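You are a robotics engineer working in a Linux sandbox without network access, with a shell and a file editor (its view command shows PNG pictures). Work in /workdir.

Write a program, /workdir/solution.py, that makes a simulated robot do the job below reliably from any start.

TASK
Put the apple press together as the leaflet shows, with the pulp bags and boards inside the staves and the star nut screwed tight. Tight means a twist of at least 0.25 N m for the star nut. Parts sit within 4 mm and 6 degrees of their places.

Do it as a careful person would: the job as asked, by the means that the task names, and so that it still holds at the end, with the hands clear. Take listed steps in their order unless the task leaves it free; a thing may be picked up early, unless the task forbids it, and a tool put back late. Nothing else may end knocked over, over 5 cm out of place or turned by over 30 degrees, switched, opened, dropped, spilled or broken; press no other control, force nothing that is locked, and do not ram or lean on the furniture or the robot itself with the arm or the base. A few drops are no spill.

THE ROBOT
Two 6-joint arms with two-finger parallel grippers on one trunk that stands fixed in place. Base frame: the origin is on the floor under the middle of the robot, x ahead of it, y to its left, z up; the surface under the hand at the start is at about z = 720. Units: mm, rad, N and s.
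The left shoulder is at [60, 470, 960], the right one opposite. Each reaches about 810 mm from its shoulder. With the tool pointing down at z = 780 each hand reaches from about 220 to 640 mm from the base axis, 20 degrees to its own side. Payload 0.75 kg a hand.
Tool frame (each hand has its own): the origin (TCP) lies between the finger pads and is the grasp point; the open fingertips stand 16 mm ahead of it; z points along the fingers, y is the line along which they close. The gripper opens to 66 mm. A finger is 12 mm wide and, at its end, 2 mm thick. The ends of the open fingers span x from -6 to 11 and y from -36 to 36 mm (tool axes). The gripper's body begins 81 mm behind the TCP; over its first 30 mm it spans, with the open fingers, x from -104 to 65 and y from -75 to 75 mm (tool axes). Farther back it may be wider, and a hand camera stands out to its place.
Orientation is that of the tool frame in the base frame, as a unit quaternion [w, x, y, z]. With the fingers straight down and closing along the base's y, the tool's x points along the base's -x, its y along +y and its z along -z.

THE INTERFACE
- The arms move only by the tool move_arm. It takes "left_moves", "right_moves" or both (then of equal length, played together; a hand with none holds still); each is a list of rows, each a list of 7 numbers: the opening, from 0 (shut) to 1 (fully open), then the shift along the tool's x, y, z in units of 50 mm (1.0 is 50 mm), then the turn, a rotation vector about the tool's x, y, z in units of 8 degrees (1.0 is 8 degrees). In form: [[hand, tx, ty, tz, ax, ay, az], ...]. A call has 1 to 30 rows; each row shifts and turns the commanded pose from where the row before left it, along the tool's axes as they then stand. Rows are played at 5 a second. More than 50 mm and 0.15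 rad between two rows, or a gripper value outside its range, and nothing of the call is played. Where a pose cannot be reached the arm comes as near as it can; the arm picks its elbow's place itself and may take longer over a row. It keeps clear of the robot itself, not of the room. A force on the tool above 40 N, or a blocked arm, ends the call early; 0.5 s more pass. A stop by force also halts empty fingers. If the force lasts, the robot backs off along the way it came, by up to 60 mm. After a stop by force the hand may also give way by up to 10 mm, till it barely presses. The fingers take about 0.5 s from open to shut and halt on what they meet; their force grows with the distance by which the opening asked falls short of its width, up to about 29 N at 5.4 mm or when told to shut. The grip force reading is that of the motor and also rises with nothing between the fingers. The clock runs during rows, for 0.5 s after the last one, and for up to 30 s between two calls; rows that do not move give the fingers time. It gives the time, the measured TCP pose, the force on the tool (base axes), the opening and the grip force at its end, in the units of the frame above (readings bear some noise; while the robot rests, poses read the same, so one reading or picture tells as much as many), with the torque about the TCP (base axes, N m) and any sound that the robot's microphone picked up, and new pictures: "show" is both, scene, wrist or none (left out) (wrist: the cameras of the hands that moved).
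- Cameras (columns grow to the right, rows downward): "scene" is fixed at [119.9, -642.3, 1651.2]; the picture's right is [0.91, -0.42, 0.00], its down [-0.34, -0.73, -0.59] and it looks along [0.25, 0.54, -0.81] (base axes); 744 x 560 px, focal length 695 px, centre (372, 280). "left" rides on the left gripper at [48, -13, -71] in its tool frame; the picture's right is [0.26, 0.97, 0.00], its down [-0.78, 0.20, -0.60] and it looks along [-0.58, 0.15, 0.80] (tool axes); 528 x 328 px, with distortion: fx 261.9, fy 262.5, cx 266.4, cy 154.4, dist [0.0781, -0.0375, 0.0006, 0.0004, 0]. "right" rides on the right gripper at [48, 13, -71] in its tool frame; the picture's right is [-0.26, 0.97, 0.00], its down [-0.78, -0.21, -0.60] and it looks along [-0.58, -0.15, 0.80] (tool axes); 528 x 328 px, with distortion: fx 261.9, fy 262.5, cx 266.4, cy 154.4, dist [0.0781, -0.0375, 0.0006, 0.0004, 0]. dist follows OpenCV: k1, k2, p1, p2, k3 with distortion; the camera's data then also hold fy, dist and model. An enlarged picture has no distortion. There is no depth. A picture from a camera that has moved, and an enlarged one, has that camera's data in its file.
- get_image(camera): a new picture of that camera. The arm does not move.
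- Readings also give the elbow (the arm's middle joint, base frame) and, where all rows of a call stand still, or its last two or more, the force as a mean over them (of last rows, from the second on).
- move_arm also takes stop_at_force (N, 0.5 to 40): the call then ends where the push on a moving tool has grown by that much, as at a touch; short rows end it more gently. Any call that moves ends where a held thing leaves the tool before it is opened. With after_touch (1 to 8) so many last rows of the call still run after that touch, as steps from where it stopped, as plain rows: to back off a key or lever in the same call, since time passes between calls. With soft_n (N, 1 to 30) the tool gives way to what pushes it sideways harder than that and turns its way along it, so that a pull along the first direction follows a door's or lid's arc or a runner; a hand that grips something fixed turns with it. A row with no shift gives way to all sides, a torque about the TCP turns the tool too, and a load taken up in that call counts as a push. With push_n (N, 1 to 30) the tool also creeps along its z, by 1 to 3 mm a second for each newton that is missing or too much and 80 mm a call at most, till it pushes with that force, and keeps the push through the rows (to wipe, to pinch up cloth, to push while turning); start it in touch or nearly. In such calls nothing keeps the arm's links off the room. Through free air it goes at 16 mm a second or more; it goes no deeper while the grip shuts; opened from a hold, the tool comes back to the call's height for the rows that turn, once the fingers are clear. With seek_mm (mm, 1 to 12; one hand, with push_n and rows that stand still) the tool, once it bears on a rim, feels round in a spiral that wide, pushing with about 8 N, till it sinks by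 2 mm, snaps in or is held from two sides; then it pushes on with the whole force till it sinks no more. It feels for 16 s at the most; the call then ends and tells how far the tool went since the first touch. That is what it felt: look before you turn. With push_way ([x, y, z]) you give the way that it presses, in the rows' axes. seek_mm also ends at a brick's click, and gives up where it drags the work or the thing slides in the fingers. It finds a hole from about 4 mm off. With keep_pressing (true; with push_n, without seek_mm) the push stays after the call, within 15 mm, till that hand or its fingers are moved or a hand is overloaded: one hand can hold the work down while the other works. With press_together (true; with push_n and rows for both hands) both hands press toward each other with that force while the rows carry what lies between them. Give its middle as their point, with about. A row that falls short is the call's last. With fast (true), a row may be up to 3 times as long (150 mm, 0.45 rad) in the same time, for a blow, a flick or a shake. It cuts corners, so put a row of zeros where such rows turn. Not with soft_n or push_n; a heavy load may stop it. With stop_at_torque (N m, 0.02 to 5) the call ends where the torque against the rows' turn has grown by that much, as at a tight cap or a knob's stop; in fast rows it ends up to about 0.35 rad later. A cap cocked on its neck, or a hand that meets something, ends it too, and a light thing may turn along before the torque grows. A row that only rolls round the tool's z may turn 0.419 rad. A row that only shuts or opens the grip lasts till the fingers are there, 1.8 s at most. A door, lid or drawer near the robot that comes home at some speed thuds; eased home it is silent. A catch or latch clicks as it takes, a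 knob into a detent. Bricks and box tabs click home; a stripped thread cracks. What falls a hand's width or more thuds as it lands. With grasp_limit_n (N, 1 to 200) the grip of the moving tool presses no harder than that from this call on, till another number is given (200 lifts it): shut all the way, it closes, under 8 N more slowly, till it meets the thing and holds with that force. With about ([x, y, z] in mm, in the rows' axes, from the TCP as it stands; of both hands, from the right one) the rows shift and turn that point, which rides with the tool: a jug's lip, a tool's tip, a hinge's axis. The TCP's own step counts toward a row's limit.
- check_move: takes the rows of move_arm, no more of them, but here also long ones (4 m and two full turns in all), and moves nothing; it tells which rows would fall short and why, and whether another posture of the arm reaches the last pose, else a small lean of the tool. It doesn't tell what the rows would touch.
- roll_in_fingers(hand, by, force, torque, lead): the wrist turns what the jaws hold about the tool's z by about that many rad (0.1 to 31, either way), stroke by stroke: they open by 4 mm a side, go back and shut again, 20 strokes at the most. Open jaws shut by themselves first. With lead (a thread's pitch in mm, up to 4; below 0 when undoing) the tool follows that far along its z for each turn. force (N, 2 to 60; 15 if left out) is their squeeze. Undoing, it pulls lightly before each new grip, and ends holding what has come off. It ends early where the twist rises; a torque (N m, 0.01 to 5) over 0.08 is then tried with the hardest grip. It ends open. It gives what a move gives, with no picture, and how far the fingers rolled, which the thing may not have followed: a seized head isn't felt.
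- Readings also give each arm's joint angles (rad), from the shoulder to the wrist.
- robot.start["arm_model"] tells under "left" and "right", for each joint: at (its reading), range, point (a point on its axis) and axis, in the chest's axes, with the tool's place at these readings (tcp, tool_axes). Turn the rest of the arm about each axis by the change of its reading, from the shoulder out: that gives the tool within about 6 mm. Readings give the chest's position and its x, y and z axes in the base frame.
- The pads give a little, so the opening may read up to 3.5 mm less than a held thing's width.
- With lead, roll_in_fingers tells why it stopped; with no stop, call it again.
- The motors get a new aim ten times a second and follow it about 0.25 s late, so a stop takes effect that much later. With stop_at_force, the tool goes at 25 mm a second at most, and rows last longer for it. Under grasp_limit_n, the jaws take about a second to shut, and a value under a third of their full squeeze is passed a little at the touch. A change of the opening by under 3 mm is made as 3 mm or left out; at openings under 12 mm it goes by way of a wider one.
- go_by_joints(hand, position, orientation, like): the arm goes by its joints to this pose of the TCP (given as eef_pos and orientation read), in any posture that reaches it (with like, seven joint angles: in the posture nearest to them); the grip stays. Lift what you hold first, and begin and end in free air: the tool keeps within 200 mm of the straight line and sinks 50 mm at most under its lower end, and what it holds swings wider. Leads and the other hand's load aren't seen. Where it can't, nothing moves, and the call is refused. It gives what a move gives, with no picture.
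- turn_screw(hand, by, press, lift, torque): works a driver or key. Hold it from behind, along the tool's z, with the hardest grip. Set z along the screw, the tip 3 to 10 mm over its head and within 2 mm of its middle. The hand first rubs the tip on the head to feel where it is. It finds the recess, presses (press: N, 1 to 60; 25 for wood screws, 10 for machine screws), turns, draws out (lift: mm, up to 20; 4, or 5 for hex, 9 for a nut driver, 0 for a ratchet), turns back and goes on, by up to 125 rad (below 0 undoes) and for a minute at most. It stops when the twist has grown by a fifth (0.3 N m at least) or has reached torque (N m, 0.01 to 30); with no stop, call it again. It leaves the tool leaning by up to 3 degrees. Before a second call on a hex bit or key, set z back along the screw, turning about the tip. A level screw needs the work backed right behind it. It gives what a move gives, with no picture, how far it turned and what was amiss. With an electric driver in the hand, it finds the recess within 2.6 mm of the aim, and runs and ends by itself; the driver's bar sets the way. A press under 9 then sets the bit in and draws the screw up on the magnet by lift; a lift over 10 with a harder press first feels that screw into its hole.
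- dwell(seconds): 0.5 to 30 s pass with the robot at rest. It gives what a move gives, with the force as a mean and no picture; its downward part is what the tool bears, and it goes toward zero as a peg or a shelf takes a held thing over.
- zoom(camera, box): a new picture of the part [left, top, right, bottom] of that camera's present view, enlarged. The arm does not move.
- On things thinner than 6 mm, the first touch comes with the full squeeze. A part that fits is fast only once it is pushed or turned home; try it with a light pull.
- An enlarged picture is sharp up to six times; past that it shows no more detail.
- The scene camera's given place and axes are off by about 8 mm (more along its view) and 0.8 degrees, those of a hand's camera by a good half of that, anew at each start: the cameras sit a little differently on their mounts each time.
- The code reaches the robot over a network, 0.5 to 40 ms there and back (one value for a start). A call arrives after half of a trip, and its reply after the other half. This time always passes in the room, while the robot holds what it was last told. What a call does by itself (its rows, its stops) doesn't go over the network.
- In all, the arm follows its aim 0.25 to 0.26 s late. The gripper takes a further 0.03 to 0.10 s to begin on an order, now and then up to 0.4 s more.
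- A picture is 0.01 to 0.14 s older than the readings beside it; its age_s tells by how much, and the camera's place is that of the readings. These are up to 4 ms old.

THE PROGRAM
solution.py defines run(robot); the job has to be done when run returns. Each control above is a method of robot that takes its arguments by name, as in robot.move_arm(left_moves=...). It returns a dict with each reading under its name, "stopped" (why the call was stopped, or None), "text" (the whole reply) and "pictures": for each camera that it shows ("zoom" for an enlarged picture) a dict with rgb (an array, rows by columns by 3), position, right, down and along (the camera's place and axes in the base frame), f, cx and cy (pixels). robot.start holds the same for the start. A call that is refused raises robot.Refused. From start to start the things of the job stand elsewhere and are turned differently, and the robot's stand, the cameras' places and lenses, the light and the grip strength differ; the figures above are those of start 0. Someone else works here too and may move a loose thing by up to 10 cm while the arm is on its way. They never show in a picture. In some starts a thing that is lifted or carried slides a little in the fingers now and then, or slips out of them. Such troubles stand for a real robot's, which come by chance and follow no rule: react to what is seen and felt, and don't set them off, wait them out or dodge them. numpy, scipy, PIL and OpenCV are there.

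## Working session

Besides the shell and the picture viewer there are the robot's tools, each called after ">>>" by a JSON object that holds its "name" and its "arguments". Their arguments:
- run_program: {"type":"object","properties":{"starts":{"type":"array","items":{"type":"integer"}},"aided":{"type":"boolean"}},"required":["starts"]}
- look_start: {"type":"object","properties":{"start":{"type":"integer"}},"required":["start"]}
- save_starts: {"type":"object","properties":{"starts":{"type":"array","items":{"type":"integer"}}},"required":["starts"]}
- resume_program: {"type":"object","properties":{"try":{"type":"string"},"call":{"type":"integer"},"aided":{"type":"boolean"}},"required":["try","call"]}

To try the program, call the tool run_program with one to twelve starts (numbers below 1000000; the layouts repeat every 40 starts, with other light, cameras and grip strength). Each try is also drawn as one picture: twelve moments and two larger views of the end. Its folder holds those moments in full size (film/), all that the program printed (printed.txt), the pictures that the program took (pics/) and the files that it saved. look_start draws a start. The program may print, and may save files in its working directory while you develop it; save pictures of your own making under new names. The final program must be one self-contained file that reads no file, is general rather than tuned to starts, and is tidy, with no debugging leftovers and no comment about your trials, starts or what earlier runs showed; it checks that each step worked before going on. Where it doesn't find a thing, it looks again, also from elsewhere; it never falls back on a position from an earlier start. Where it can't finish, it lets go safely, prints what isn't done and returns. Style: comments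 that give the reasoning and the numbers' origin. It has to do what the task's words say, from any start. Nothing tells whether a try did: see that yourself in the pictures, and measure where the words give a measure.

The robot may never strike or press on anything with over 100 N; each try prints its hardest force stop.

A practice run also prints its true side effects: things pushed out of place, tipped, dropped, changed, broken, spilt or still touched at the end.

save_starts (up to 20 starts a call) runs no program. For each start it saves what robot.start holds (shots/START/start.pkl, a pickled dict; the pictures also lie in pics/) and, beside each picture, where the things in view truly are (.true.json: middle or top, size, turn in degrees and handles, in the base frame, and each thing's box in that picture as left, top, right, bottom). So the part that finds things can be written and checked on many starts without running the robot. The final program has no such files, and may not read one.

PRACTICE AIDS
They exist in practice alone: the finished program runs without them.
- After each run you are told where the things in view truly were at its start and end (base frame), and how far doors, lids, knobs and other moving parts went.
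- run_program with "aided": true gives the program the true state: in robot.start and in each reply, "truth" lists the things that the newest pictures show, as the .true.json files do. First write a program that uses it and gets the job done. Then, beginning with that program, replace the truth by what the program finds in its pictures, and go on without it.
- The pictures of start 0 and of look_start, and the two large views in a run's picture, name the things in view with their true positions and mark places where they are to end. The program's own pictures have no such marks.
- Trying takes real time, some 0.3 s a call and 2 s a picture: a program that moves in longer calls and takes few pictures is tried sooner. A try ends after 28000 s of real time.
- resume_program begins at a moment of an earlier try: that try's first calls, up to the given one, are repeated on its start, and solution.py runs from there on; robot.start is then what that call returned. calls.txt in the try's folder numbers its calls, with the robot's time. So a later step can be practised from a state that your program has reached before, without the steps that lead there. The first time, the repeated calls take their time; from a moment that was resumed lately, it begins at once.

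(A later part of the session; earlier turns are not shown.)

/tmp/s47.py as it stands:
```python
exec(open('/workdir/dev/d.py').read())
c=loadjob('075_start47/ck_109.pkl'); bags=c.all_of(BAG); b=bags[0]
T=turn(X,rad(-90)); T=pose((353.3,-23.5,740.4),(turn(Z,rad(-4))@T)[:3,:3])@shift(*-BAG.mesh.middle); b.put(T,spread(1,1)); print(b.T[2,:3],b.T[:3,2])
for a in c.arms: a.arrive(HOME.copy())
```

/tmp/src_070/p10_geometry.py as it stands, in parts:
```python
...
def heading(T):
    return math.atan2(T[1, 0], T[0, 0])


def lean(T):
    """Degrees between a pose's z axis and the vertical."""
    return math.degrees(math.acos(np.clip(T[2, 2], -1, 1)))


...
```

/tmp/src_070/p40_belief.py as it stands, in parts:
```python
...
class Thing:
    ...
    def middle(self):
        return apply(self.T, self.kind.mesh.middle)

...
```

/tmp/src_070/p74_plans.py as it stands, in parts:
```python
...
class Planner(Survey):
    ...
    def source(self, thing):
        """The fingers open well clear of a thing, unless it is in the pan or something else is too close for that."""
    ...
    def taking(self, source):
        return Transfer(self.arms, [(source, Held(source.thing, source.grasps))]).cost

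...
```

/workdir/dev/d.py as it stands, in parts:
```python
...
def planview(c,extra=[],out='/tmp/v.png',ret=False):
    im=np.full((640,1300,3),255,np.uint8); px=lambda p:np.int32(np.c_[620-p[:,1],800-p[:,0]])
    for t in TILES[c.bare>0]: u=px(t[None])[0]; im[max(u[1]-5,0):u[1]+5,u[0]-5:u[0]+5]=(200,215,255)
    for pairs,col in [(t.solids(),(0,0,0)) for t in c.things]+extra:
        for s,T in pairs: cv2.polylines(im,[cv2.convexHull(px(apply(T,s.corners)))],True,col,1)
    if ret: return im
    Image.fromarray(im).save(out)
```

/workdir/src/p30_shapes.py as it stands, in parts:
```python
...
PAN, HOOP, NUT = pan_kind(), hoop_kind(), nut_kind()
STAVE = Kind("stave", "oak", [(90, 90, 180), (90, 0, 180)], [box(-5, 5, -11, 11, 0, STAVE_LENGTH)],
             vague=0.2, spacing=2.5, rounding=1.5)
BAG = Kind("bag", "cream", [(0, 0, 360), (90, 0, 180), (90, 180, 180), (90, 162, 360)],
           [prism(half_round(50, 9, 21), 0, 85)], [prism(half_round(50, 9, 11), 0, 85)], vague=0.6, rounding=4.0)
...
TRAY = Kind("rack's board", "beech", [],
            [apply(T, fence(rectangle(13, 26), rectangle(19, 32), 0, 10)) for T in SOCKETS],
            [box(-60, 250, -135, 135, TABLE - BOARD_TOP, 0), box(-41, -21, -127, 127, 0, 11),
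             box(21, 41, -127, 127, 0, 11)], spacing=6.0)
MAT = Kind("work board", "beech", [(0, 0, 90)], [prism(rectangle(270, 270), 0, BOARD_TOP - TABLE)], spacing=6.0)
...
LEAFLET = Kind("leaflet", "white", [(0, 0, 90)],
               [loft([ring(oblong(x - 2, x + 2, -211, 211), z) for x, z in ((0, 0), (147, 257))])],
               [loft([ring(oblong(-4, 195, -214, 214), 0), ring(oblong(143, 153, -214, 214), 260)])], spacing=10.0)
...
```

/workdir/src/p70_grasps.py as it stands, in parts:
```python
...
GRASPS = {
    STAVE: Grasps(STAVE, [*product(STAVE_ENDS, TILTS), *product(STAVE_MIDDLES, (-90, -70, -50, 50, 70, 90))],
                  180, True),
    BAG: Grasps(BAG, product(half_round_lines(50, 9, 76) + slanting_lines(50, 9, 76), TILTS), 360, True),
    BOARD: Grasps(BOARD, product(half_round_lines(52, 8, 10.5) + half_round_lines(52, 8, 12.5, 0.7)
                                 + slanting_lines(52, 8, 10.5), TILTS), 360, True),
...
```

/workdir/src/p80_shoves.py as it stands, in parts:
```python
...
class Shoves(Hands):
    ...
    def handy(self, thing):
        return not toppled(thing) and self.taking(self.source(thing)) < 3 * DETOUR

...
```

```bash
cd /workdir && cat src/p60_cell.py src/p50_arm.py
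```

```text
# ------------------------------------------------------------ the work cell

class Stuck(Exception):
    """A step could not be done; the text says which."""


TABLE_TOP = Solid(box(-400, 1400, -1200, 1200, TABLE - 100, TABLE))
STAND = Solid(box(-400, 172, -620, 620, 0, 838))            # what the arms are bolted to, and the robot's own margin
# Till the things are found, all the room that they and the leaflet could fill is kept out of.
UNEXPLORED = [Solid(box(200, 1400, -800, 800, TABLE, TABLE + SPINDLE_TOP + 15)),
              Solid(box(580, 1400, -500, 500, TABLE, TABLE + 330))]
# Loose things may be moved unseen, and there is clutter.  None of it is higher than this.
HEADROOM = TABLE + 110
HOME = np.array([0.0, -0.65, 2.1, 0.0, 1.45, 0.0])           # drawn in over the stand, out of the other arm's way


def reachable(q, margin=0.0):
    return ((q > Q_LOW + margin) & (q < Q_HIGH - margin)).all(-1)


def effort(q0, q1):
    """About the seconds that a move between two postures takes."""
    return (np.abs(q1 - q0) * [2.5, 2.5, 2.0, 1.3, 1.3, 1.3]).max(-1)


class Cell:
    """The robot and what it believes to be around it: looking, and moving without touching anything."""

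    def __init__(self, robot):
        self.robot, self.belief, self.arms = robot, Belief(), []
        self.arms += [Arm(robot, self.belief, name, self.arms) for name in ("left", "right")]
        self.scene = Camera(self.belief, "scene", robot.start["pictures"]["scene"])
        self.cameras = [self.scene] + [arm.camera for arm in self.arms]
        self.things, self.unexplored = [], UNEXPLORED
        self.random = np.random.default_rng(0)

    def other(self, arm):
        return self.arms[arm is self.arms[0]]

    def add(self, kind, T, doubt):
        self.things.append(Thing(self.belief, kind, T, doubt))
        return self.things[-1]

    def all_of(self, kind):
        return [t for t in self.things if t.kind is kind]

    # Moving.

    def obstacles(self, arm, but=()):
        """All that this arm and its load must not touch; with no arm, all that is not the robot's or in its hands."""
        pairs = [(s, np.eye(4)) for s in [TABLE_TOP, STAND] + self.unexplored]
        pairs += [s for thing in self.things if thing not in but and thing.holder is None for s in thing.solids()]
        return Placed(pairs + (self.other(arm).with_load(self.other(arm).q) if arm else []))

    def route(self, arm, q0, q1, margin=18.0):
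        """Postures that lead from q0 to q1 by straight, free legs: the quickest of some detours, or None."""
        obstacles = self.obstacles(arm)
        ends = [Placed(arm.with_load(q)) for q in (q0, q1)]
        gaps = [end.gap(obstacles, margin) for end in ends]

        def free(a, b):
            n = int(effort(a, b) / 0.07) + 1
            for k in sorted(range(1, n + 1), key=lambda k: -(k & -k)):       # coarse to fine
                q = a + (b - a) * k / n
                solids = Placed(arm.with_load(q))
                # Where an end lies low, or closer to something than the margin, the way may too, near that end.
                height = min(end.low[:, 2].min() - 8 + 0.7 * np.linalg.norm((solids.low - end.low)[0, :2])
                             for end in ends)
                need = min([margin] + [g - 1.5 + 25 * effort(q, end) for g, end in zip(gaps, (q0, q1))])
                if solids.low[:, 2].min() < min(height, HEADROOM) or solids.gap(obstacles, margin) < need:
                    return False
            return True

        def exits(q):
            """The hand raised, or drawn back along its fingers."""
            T = arm.tool_at(q)
            out = arm.joints_for(np.array([S for h in (50, 110) for S in (shift(z=h) @ T, T @ shift(z=-h))]))
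            return [e for e in out if reachable(e) and effort(e, q) < 1.5] + [q + h * lift for h in (0.1, 0.25, 0.5)]

        def toll(way):
            """A load is carried low, so that it would not fall far."""
            height = arm.tool_at(np.array(way))[:, 2, 3].max() if arm.load else 0
            return sum(effort(a, b) + 0.5 for a, b in zip(way, way[1:])) + height / 60

        lift = np.array([0, -1, 0, 0, 0, 0])
        pairs = [(a, b) for a in exits(q0) for b in exits(q1)]
        ways = [[]] + [[(q0 + q1) / 2 + h * lift] for h in (0.1, 0.2, 0.35, 0.5)] + [[a, b] for a, b in pairs]
        for k in range(300):
            a, b = pairs[k % len(pairs)]
            size = self.random.uniform(0.3, 1.3) * np.array([0.3, 0.25, 0.3, 0.4, 0.4, 0.4])
            via = a + (b - a) * self.random.uniform() + size * (self.random.normal(size=6) + 0.8 * lift)
            ways.append([[via], [via, b], [a, via], [a, via, b]][k % 4])
        ways = [[q0] + way + [q1] for way in ways if all(reachable(q) for q in way)]
        for way in sorted(ways, key=toll):
            if all(free(a, b) for a, b in zip(way, way[1:])):
                return way
        return None

    def go(self, arm, q):
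        """Go to a posture; the other arm draws back first if it is in the way."""
        way, other = self.route(arm, arm.q, q), self.other(arm)
        if way is None and other.load is None and effort(other.q, HOME) > 0.2:
            other.follow(other.through(self.route(other, other.q, HOME) or []))
            way = self.route(arm, arm.q, q)
        way = way or self.route(arm, arm.q, q, 8.0)
        if way is None:
            raise Stuck(f"the {arm.name} arm finds no free way")
        arm.follow(arm.through(way))
        if effort(arm.q, q) > 0.2:      # the robot has kept the arm off itself, and further rows would count from there
            arm.anchor()

    # Looking.

    def robot_solids(self):
        solids = self.arms[0].solids() + self.arms[1].solids() + [(STAND, np.eye(4))]
        return solids + [(LIMBS[0], a.frames_at(a.q)[0]) for a in self.arms]

    def bodies(self, but=()):
        return [(t.kind.mesh, t.T) for t in self.things if t not in but and t.kind is not MAT]

    def picture(self, camera, points=None, border=12.0):
        """A new picture, enlarged (six times at most) to these points and `border` mm round them."""
        low, high = np.zeros(2), camera.size.astype(float)
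        if points is not None:
            seen = apply(inv(camera.T), points)
            seen = seen[seen[:, 2] > 20]
            if len(seen):
                uv = seen[:, :2] / seen[:, 2:] * camera.f + camera.centre
                pad = border * camera.f / np.median(seen[:, 2])
                low, high = np.clip(uv.min(0) - pad, 0, high), np.clip(uv.max(0) + pad, 0, high)
        size = camera.size * np.clip(((high - low) / camera.size).max(), 1 / 6, 1)
        corner = np.clip((low + high - size) / 2, 0, camera.size - size)
        reply = self.robot.zoom(camera=camera.name, box=np.round(np.r_[corner, corner + size]).astype(int).tolist())
        return Picture(camera, reply["pictures"]["zoom"], self.robot_solids())

    def look_from(self, arm, q):
        """Go to a viewpoint, and get the fingers out of the picture."""
        self.go(arm, q)
        if arm.width < 50 and not arm.load:
            arm.set_opening(FULL_OPENING)

    def fit(self, thing, pictures):
        return Fit(thing, pictures, self.bodies(but=[thing]))

    def in_sight(self, T, camera, points, bodies):
        """The share of the points that this camera would see from pose T."""
        view = inv(T)
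        seen = apply(view, points)
        uv = seen[:, :2] / np.maximum(seen[:, 2:], 1) * camera.f + camera.centre
        inside = (seen[:, 2] > 40) & ((uv > 12) & (uv < camera.size - 12)).all(1)
        return np.mean(inside & ~hidden(seen, [(body, view @ at) for body, at in bodies]))

    def viewpoint(self, arm, points, distance, elevation=(35, 88), cost=None, share=0.8, but=(), avoid=None,
                  screens=None):
        """A free posture whose camera sees the points from within these distances (mm) and elevations (deg)."""
        n, camera = 1500, arm.camera
        azimuth, up = self.random.uniform(-math.pi, math.pi, n), np.radians(self.random.uniform(*elevation, n))
        along = -np.c_[np.cos(up) * np.cos(azimuth), np.cos(up) * np.sin(azimuth), np.sin(up)]
        right = np.cross(along, self.random.normal(size=(n, 3)))
        right /= np.linalg.norm(right, axis=1, keepdims=True)
        T = np.tile(np.eye(4), (n, 1, 1))
        T[:, :3, :3] = np.stack([right, np.cross(along, right), along], 2)
        T[:, :3, 3] = np.mean(points, 0) - along * self.random.uniform(*distance, (n, 1))
        # The fingers stand in the picture's lower part, so the points are put above its middle.
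        T = T @ turn(X, rad(-6 if arm.width > 50 else -21))
        q = arm.joints_for(T @ inv(camera.mount))
        T, q = T[reachable(q, 0.1)], q[reachable(q, 0.1)]
        costs = effort(arm.q, q) + (cost(T, q) if cost else 0)
        obstacles = self.obstacles(arm)
        bodies = self.bodies(but) + (screens or self.other(arm).solids()) + [(STAND, np.eye(4))]
        for k in np.argsort(costs)[:150]:
            solids = Placed(arm.with_load(q[k]))
            if (solids.low[:, 2].min() > HEADROOM and solids.gap(obstacles, 25) >= 25
                    and (avoid is None or solids.gap(avoid, 45) >= 45)
                    and self.in_sight(T[k], camera, points, bodies + solids.pairs[:2]) >= share):
                return q[k]
        return None


# -------------------------------------------------------------------- arms

COUNT = 2 * math.pi / 4096      # the joints' readings come in these steps
# How far the links may truly stand from the readings: for good (rad), by their weight (rad per N m),
# changing as the arm moves (rad), and all together (mm).  These make up the "some millimetres and
# 2 to 6 degrees" of the robot's description.
OFFSET_DOUBT = np.radians([1.2, 1.0, 1.0, 3.0, 2.2, 3.0])
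SAG_DOUBT = np.radians([0, 0.03, 0.04, 0.35, 0.25, 0])
PLAY_DOUBT = np.array([0.7, 0.8, 0.9, 1.5, 1.5, 1.5]) * 1e-3
BASE_DOUBT = np.array([3.5, 3.5, 3.0])
# How far a joint stops short of its command (rad), measured by moving each way in free air: friction,
# the friction that comes with the load (per N m), and the give under the load (per N m).
FRICTION = np.array([2.0, 4.0, 8.0, 4.0, 4.0, 2.0]) * 1e-3
LOAD_FRICTION = np.array([0, 1.25, 0, 0, 0, 0]) * 1e-3
DROOP = np.array([0, 2.5, 1.8, 9.0, 9.0, 0]) * 1e-3
ROW_MM, ROW_RAD = 50.0, rad(8)      # the units of a row


class Interrupted(Exception):
    """A move of this arm was ended early by the robot."""

    def __init__(self, arm, why):
        super().__init__(why)
        self.arm = arm


def read_joints(reply, name):
    return np.round(np.delete(reply[name + "_joint angles"], 2) / COUNT) * COUNT


def eased(length):
    """Fractions of a way of `length` full rows, one for each row, starting and ending slowly."""
    n = 1
    while True:
        k = np.arange(n)
        steps = np.minimum(1, np.minimum((k + 1) / 2.5, (n - k) / 3.5))
        if steps.sum() >= length:
            return np.cumsum(steps) / steps.sum()
        n += 1


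class Arm:
    """One arm: where it truly is, and how to bring it to a true pose in spite of its soft joints."""

    def __init__(self, robot, belief, name, both):
        self.robot, self.belief, self.name, self.both = robot, belief, name, both
        self.sign = 1 if name == "right" else -1
        self.errors = np.zeros(27)          # offset, sag, play and rounding of each joint; shift of the whole arm
        self.doubt = np.r_[OFFSET_DOUBT, SAG_DOUBT, PLAY_DOUBT, [0.3 * COUNT] * 6, BASE_DOUBT]
        self.block = belief.join(self, self.doubt)
        self.reading = self.aim = self.goal = read_joints(robot.start, name)
        self.command = forward(self.sign, self.aim)
        self.width, self.opening = robot.start[name + "_width"], FULL_OPENING
        self.reply, self.cached = robot.start, None
        self.load, self.gripped = None, 0.0     # what it holds, and the opening read on taking that
        self.way = np.zeros(6)              # -1 to 1: which way each joint last went
        self.trim = np.zeros((2, 6))        # what the lag was lately seen to be beyond the above, each way
        self.camera = Camera(belief, name, robot.start["pictures"][name], self)

    # Where it is.

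    def correct(self, d):
        self.errors = self.errors + d
        self.cached = None

    def bend(self, q):
        """True joint angles less their readings, near the posture q."""
        offset, sag, play = self.errors[:18].reshape(3, 6)
        return offset + sag * weight_torques(self.sign, q) + play

    def frames_at(self, q):
        return [shift(*self.errors[24:]) @ F for F in link_frames(self.sign, q)]

    def tool_at(self, q):
        return shift(*self.errors[24:]) @ forward(self.sign, q)

    def joints_for(self, T):
        return inverse(self.sign, shift(*-self.errors[24:]) @ T)

    def state(self):
        if self.cached is None:
            q = self.reading + self.bend(self.reading) + self.errors[18:24]
            self.cached = q, self.tool_at(q)
        return self.cached

    @property
    def q(self):
        return self.state()[0]

    @property
    def tool(self):
        return self.state()[1]

    T = tool        # as the carrier of a thing

    def twist(self):
        """How the tool's motion about the base origin depends on the errors."""
        J = joint_twists(self.sign, self.q)
        A = np.zeros((6, len(self.belief.P)))
        A[:, self.block] = np.hstack([J, J * weight_torques(self.sign, self.reading), J, J, np.eye(6, 3)])
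        return A

    def arrive(self, reading):
        """Take new joint readings; what was learnt of play and rounding fades with the way gone."""
        travel = np.abs(reading - self.reading)
        keep = np.r_[np.ones(12), np.exp(-(travel + 0.1 * travel.sum()) / 0.5), [travel.sum() < 1e-9] * 6, 1, 1, 1]
        self.belief.fade(self.block, keep, self.doubt)
        self.errors = self.errors * keep
        self.reading, self.cached = reading, None

    def solids(self, q=None, opening=None):
        return arm_solids(self.frames_at(self.q if q is None else q), self.width if opening is None else opening)

    def with_load(self, q):
        """The solids of the arm in the posture q, and of what it holds."""
        return self.solids(q) + (self.load.solids(self.tool_at(q) @ self.load.local) if self.load else [])

    # How it is moved.

    def lag(self, q, way):
        load = weight_torques(self.sign, q)
        usual = way * (FRICTION + LOAD_FRICTION * np.abs(load)) - DROOP * load
        return usual + self.trim[0] * (1 - way) / 2 + self.trim[1] * (1 + way) / 2

    def take(self, reply):
        """Both arms are read from each reply, as one that is left at rest creeps by some millimetres."""
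        self.reply = reply
        for arm in self.both:
            arm.width = reply[arm.name + "_width"]
            arm.arrive(read_joints(reply, arm.name))

    def anchor(self):
        """Rows count from the commanded pose, which no reading tells; go_by_joints sets it outright."""
        self.way = np.zeros(6)
        self.trim -= self.trim.mean(0)      # what both ways share is the command's drift, which ends here
        self.aim = self.reading + self.lag(self.reading, self.way)
        T = self.command = forward(self.sign, self.aim)
        x, y, z, w = Rotation.from_matrix(T[:3, :3]).as_quat().tolist()
        self.take(self.robot.go_by_joints(hand=self.name, position=T[:3, 3].tolist(), orientation=[w, x, y, z],
                                          like=np.insert(self.aim, 2, 0).tolist()))
        self.goal = self.reading

    def rows_to(self, aim):
        """Rows that take the command to these joint angles.  They count to three decimals only."""
        mm, deg = apart(self.command, forward(self.sign, aim))
        if mm > 48 or deg > 8.3:
            return self.rows_to((self.aim + aim) / 2) + self.rows_to(aim)
        step = inv(self.command) @ forward(self.sign, aim)
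        row = np.round(np.r_[step[:3, 3] / ROW_MM, rotvec(step) / ROW_RAD], 3)
        self.aim, self.command = aim, moved(self.command, row * np.repeat([ROW_MM, ROW_RAD], 3))
        return [[self.opening / FULL_OPENING] + row.tolist()]

    def rows_through(self, path):
        """Rows for true joint angles, one set a row; each command leads by the joint's expected lag."""
        rows = []
        for q in path:
            goal = q - self.bend(q)
            self.way = np.clip(self.way + (goal - self.goal) / 1e-3, -1, 1)
            self.goal = goal
            rows += self.rows_to(goal + self.lag(goal, self.way))
        return rows

    def send(self, rows, **options):
        for k in range(0, len(rows), 30):
            self.take(self.robot.move_arm(**{self.name + "_moves": rows[k:k + 30]}, **options))
            if self.reply["stopped"]:
                why = self.reply["stopped"]
                self.anchor()
                raise Interrupted(self, why)

    def follow(self, path, gain=0.5, **options):
        """Go through true joint angles.  That share (`gain`) of the lag left over is allowed for from then on."""
        gone = np.ptp([self.goal + self.bend(self.goal)] + list(path), axis=0) > 4e-3
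        self.send(self.rows_through(path), **options)
        miss = np.clip(self.goal - self.reading, -0.012, 0.012) * gone
        for side, way in zip(self.trim, (-1, 1)):
            side += gain * miss * np.where(self.way * way > 0, 1, 0.3)

    def expect(self, T, mm):
        """Friction leaves the tool 7 mm off its place at most.  Much more means that something has kept it back."""
        if apart(self.tool, T)[0] > mm:
            self.anchor()
            raise Interrupted(self, f"the {self.name} hand falls short of its place")

    def leg(self, q0, q1, speed=1.0):
        """Joint angles, a row apart, straight from q0 to q1."""
        frames = forward(self.sign, np.linspace(q0, q1, 7))
        steps = np.array([apart(a, b) for a, b in zip(frames, frames[1:])]).max(0) * 6
        length = max(steps[0] / 44, steps[1] / 7.8, np.abs(q1 - q0).max() / 0.16)
        return list(q0 + eased(length / speed)[:, None] * (q1 - q0))

    def through(self, postures):
        return [q for a, b in zip(postures, postures[1:]) for q in self.leg(a, b, 0.8 if self.load else 1.0)]

    def line(self, A, B, speed=1.0):
        """Joint angles, a row apart, that take the tool straight from pose A to pose B."""
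        mm, deg = apart(A, B)
        d = difference(B, A)
        return list(self.joints_for(np.array([nudged(A, d * s) for s in eased(max(mm / 44, deg / 7.8) / speed)])))

    def glide(self, *poses, speed=0.5, **options):
        """Take the tool straight through these poses."""
        poses = [self.tool_at(self.goal + self.bend(self.goal))] + list(poses)
        self.follow([q for A, B in zip(poses, poses[1:]) for q in self.line(A, B, speed)], **options)

    def home_in(self, T, onward):
        """Come to pose T once more, every joint from the side that leads on to the pose `onward`.

        A joint that turns back stands still for a while and then slips, so all first draw back together.
        """
        q = self.joints_for(T)
        ahead = self.joints_for(onward) - q
        back = np.where(ahead < 0, 1, -1) * np.maximum(np.abs(ahead) * 8 / apart(T, onward)[0], 5e-3)
        self.follow([q + share * back for share in (1, 1, 0.55, 0.2, 0, 0)])

    def nudge(self, *shifts, **options):
        """Shift the command by each of these from where it is now (base axes).  In touch, its lead is a push."""
        T = forward(self.sign, self.aim)
        self.send([row for s in shifts for row in self.rows_to(inverse(self.sign, pose(s) @ T))], **options)
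        self.goal = self.reading

    @property
    def lead(self):
        """How far (mm) the command lies below the one that would hold the tool where it is in free air."""
        free = self.reading + self.lag(self.reading, self.way)
        return forward(self.sign, free)[2, 3] - forward(self.sign, self.aim)[2, 3]

    def set_opening(self, mm):
        self.opening = min(mm, FULL_OPENING)
        self.send(self.rows_to(self.aim))

    def pinch(self, width):
        """Shut the fingers.  Returns whether they hold something that wide (they give, so it reads a little less)."""
        self.opening = 0
        self.send(self.rows_to(self.aim) * 3)
        return -5 < self.width - width < 3

    @property
    def torque(self):
        """N m about the vertical against a clockwise turn of the tool, with the joints' friction."""
        return self.reply[self.name + "_wrist_torque"][2]

    @property
    def dropped(self):
        return self.load is not None and self.width < self.gripped - 5
```

```bash
cd /workdir && cat > /tmp/a47.py <<'E'
exec(open('/tmp/s47.py').read())
for t in c.things:
    if t.kind in GRASPS and t.kind is not STAVE: print(t.kind.name,t.middle.round(),round(lean(t.T)),c.handy(t) if t.kind is not BAG else '', c.taking(c.source(t)))
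    elif t.kind in (MAT,TRAY,PAN,LEAFLET): print(t.kind.name,t.T[:3,3].round(),round(math.degrees(heading(t.T))))
planview(c)
E
python /tmp/a47.py; sed -n 1,200p src/p72_survey.py
```

```text
[ 0. -1.  0.] [0.07 1.   0.  ]
pan [487.  69. 720.] -85
leaflet [743.  29. 721.] 16
rack's board [407. 326. 728.] 0
work board [ 483. -217.  720.] 2
hoop [560. 402. 752.] 0 True 0.0012694780926986757
bag [353. -24. 740.] 90  inf
block [ 481. -110.  743.] 0 True 4.6704104810809953e-07
washer [ 482. -217.  735.] 0 True 0.46442809247662586
board [ 366. -239.  737.] 0 True 0.09847303943643519
board [ 575. -147.  735.] 3 True 1.7458501319307493
bag [ 365. -430.  740.] 90  inf
nut [ 478. -383.  740.] 53 True 0.0977144800957486


# ------------------------------------------------------------------ survey

WORK_AREA = np.array([170, 780, -680, 600])     # x from, to, y from, to: the table as far as an arm reaches
TILE = 10.0             # the table is mapped in squares of this size
TILES = np.array([[(x, y, TABLE) for y in np.arange(*WORK_AREA[2:], TILE)] for x in np.arange(*WORK_AREA[:2], TILE)])
# Round the rim and on the spindle's top; a camera that has these in view sees the whole pan.
PAN_POINTS = np.r_[ring(circle(92, 16), 46), [[0, 0, SPINDLE_TOP]]]
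SPOUT_POINTS = np.array([[0, -99, 30], [0, -104, 28], [0, -109, 24]])
PAN_DOUBT = spread((25, 25, 0.3), (0.03, 0.03, 5))      # it stands flat on the table
LIKE_ENOUGH = 0.33      # close up, parts come to a likeness of 0.45 to 0.8, and grain and shadows to under 0.25
SURE = 1.06             # in two views at once, likeness and share of edges add up to over 1.1 for parts, else under 1
UNSURE = 0.8            # will do when nothing better turns up anywhere


def around(point, *reach):
    """The part of the work area within so many mm of a point: one number, or one for each of its four bounds."""
    bounds = point[[0, 0, 1, 1]] + np.multiply(reach, [-1, 1, -1, 1])
    return np.clip(bounds, WORK_AREA[[0, 0, 2, 2]], WORK_AREA[[1, 1, 3, 3]])


def samples(thing, T=None):
    """Some points all over a thing's surface, a little outside it; of the pan, those that parts do not cover."""
    if thing.kind is PAN:
        return apply(thing.T, PAN_POINTS)
    mesh = thing.kind.mesh
    some = slice(None, None, len(mesh.points) // 40 + 1)
    return apply(thing.T if T is None else T, mesh.points[some] + 0.5 * mesh.outward[some])


def novelty(vectors, ways):
    """How far (0 to 2) the directions of these vectors are from all of those ways."""
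    vectors = vectors / np.linalg.norm(vectors, axis=-1, keepdims=True)
    return np.min([np.linalg.norm(vectors - way, axis=-1) for way in ways], 0)


class Survey(Cell):
    """Finding the pan, calibrating on it, and finding everything else."""

    def __init__(self, robot):
        super().__init__(robot)
        self.pan = None
        self.sighted = {}                           # each camera's pose when it was last corrected by the pan
        self.bare = np.zeros(TILES.shape[:2])       # above 0 where the table was seen with nothing on it
        self.probe = Thing(self.belief, PAN, np.eye(4), spread(1, 1))      # stands in for candidates

    def nearest_arm(self, point):
        return min(self.arms, key=lambda arm: np.linalg.norm(point - shoulder(arm.sign)))

    def weigh(self, kind, T, doubt, pictures):
        """Fit a candidate: its likeness and its pose."""
        self.probe.kind = kind
        self.probe.put(T, doubt)
        fit = Fit(self.probe, pictures, self.bodies())
        return fit.likeness, fit.T

    # The pan is the landmark for everything else.

    def find_pan(self):
        for arm in sorted(self.arms, key=lambda a: abs(a.tool[1, 3])):
            self.go(arm, HOME)
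        for x, y in ((430, -30), (430, -30), (400, -220), (400, 160), (560, -30)):
            arm = self.arms[y < 0] if abs(y) > 100 else self.arms[self.random.integers(2)]
            q = self.viewpoint(arm, np.array([[x, y, TABLE + 40]]), (380, 430), (62, 88))
            if q is not None:
                self.go(arm, q)
                pictures = [self.picture(arm.camera)]
                weighed = [self.weigh(PAN, T, spread((6, 6, 0.3), (0.03, 0.03, 8)), pictures)
                           for T in search_level(PAN, pictures, WORK_AREA, TABLE, 5)]
                value, T = max(weighed, key=lambda w: w[0], default=(0, None))
                if value > LIKE_ENOUGH:
                    self.pan = self.add(PAN, shift(*T[:2, 3], TABLE) @ turn(Z, heading(T)), PAN_DOUBT)
                    return
        raise Stuck("the pan was not found")

    def calibrate(self):
        """Show the pan to each hand's camera from all sorts of postures."""
        views = []
        for arm in sorted(self.arms, key=lambda a: -effort(a.q, HOME)):
            been = [arm.q]

            def sameness(_, q):
                distance = np.min([np.linalg.norm((q - b) * [2, 2, 2, 1, 1.5, 0.7], axis=1) for b in been], 0)
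                return -2.5 * np.minimum(distance, 1.8)

            for elevation in ((65, 88), (50, 70), (30, 50), (55, 80), (30, 50), (40, 60)):
                points = samples(self.pan)
                q = self.viewpoint(arm, points, (240, 380), elevation, sameness, 0.75)
                if q is not None:
                    self.go(arm, q)
                    been.append(q)
                    views.append((self.picture(arm.camera, points, 35), [a.reading for a in self.arms]))
                    self.sight_pan(views[-1][0])
            self.go(arm, HOME)
        # The first fits began degrees off, where errors do not add up linearly.  So all are done again.
        now = [a.reading for a in self.arms]
        for owner in self.arms + [a.camera for a in self.arms]:
            self.belief.restart(owner.block, np.diag(owner.doubt ** 2))
        self.pan.put(self.pan.T, PAN_DOUBT)
        good = []
        for picture, readings in views + [(None, now)]:
            for arm, reading in zip(self.arms, readings):
                arm.arrive(reading)
            if picture and self.sight_pan(picture):
                good.append(picture.freeze())
        if any(sum(p.camera is a.camera for p in good) < 3 for a in self.arms):
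            raise Stuck("the arms could not be calibrated on the pan")
        self.find_spout(good)
        self.sight_pan(self.picture(self.scene, samples(self.pan), 45))

    def sight_pan(self, picture):
        """Correct a camera and its arm by the pan.  Returns whether the picture shows enough of it."""
        fit = self.fit(self.pan, [picture])
        good = fit.amount > 40 and fit.likeness > 0.3 and fit.surprise < 9
        if good:
            fit.accept()
            self.sighted[picture.camera] = picture.T
        return good

    def find_spout(self, pictures):
        """Turn the pan's frame by whole pockets till its -y is where something red sticks out from the rim."""
        ways = [self.pan.T @ turn(Z, rad(30 * k)) for k in range(12)]
        red = []
        for T in ways:
            points = apply(T, SPOUT_POINTS)
            red.append(np.mean([0] + [v for p in pictures
                                      for v in p.colour_of(points, "red")[self.outside_pan(p, points)]]))
        order = np.argsort(red)
        if red[order[-1]] < red[order[-2]] + 0.15:
            raise Stuck("the pan's spout was not made out")
        self.pan.relabel(turn(Z, rad(30 * order[-1])))

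    def outside_pan(self, picture, points):
        """Which points a picture shows against something else than the pan."""
        eye = picture.T[:3, 3]
        beyond = points + (points - eye) * ((points[:, 2] - TABLE - 10) / (eye[2] - points[:, 2]))[:, None]
        return unhidden(picture, beyond, self.bodies())

    # The loose things.

    def cover(self, region, times):
        """Wide pictures, frozen, that show each place in a region so many times."""
        places = lattice(45.0, *region, TABLE + 25)
        places[np.linalg.norm((places - self.pan.middle)[:, :2], axis=1) < 95, 2] = TABLE + SPINDLE_TOP
        lacking, pictures, eyes = np.full(len(places), float(times)), [], [np.zeros(3)]
        near = np.linalg.norm(places[:, None] - places, axis=2) < 130

        def sameness(T, _):
            return -np.minimum(np.min([np.linalg.norm(T[:, :3, 3] - e, axis=1) for e in eyes], 0), 150) / 100

        for arm in sorted(self.arms, key=lambda a: -effort(a.q, HOME)):
            mine = np.array([self.nearest_arm(p) is arm for p in places])
            for _ in range(3 * times):
                worst = np.argmax(near @ (lacking * mine))
                if near[worst] @ (lacking * mine) < 5:
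                    break
                some = near[worst] & (lacking > 0)
                q = self.viewpoint(arm, places[some], (300, 420), (48, 85), sameness, 0.7)
                if q is None:
                    lacking[some] *= 0.4
                    continue
                self.look_from(arm, q)
                pictures.append(self.picture(arm.camera))
                self.sight_pan(pictures[-1])
                eyes.append(pictures[-1].freeze().T[:3, 3])
                seen = unhidden(pictures[-1], places, self.bodies()) & (np.linalg.norm(places - eyes[-1], axis=1) < 540)
                lacking = np.maximum(lacking - seen, 0)
        return pictures

    def candidates(self, kind, pictures, region, count, level=(TABLE + BOARD_TOP) / 2, rest=0):
        """Places in frozen pictures where a thing may be in one of its rests, as (likeness, pose), the surest first."""
        weighed = []
        doubt = spread((6, 6, 0.5), (0.1, 0.1, 2)) if kind is RACK else spread(4, 4)
        for T in search_level(kind, pictures, region, level, count, rest, self.bodies()):
            middle = apply(T, kind.mesh.middle)
            near = [p for p in pictures if unhidden(p, middle[None], self.bodies())[0]]
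            near = sorted(near, key=lambda p: np.linalg.norm(p.T[:3, 3] - middle) / p.f)[:4]
            # The table's edge, with the floor behind it, looks much like a strip of oak.
            outside = -np.inf if kind is RACK else self.off_table(middle)
            if near and outside < 2 * TILE:
                value, T = self.weigh(kind, T, doubt, near)
                weighed.append((value * (0.7 if len(near) == 1 else 1) * (0.5 if outside > -TILE else 1), T))
        return sorted(weighed, key=lambda w: -w[0])

    def blobs(self, kind, pictures, region, count):
        """Poses at the places, high or low, where frozen pictures agree on a colour that nothing known explains."""
        places = lattice(10.0, *region, TABLE + 8, TABLE + SPINDLE_TOP + 25)
        places = places[self.off_table(places) < 40]
        alike = [(t.kind.mesh, t.T) for t in self.things if t.kind.colour == kind.colour]
        maps = [unexplained(p, kind.colour, alike) for p in pictures]
        votes = np.sqrt([sum(shares(p, m, places, size * kind.mesh.radius) for size in (0.6, 1.8)) / 2
                         for p, m in zip(pictures, maps)])
        worth = (votes > 0.35).sum(0) > 1
        places, votes = places[worth], votes[:, worth]
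        shown = np.array([unhidden(p, places, self.bodies()) for p in pictures])
        merit, found = (votes * shown).sum(0) / (shown.sum(0) + 0.8), []
        while len(found) < count and merit.max(initial=0) > 0.25:
            found.append(places[merit.argmax()])
            merit[np.linalg.norm(places - found[-1], axis=1) < kind.mesh.radius + 15] = 0
```

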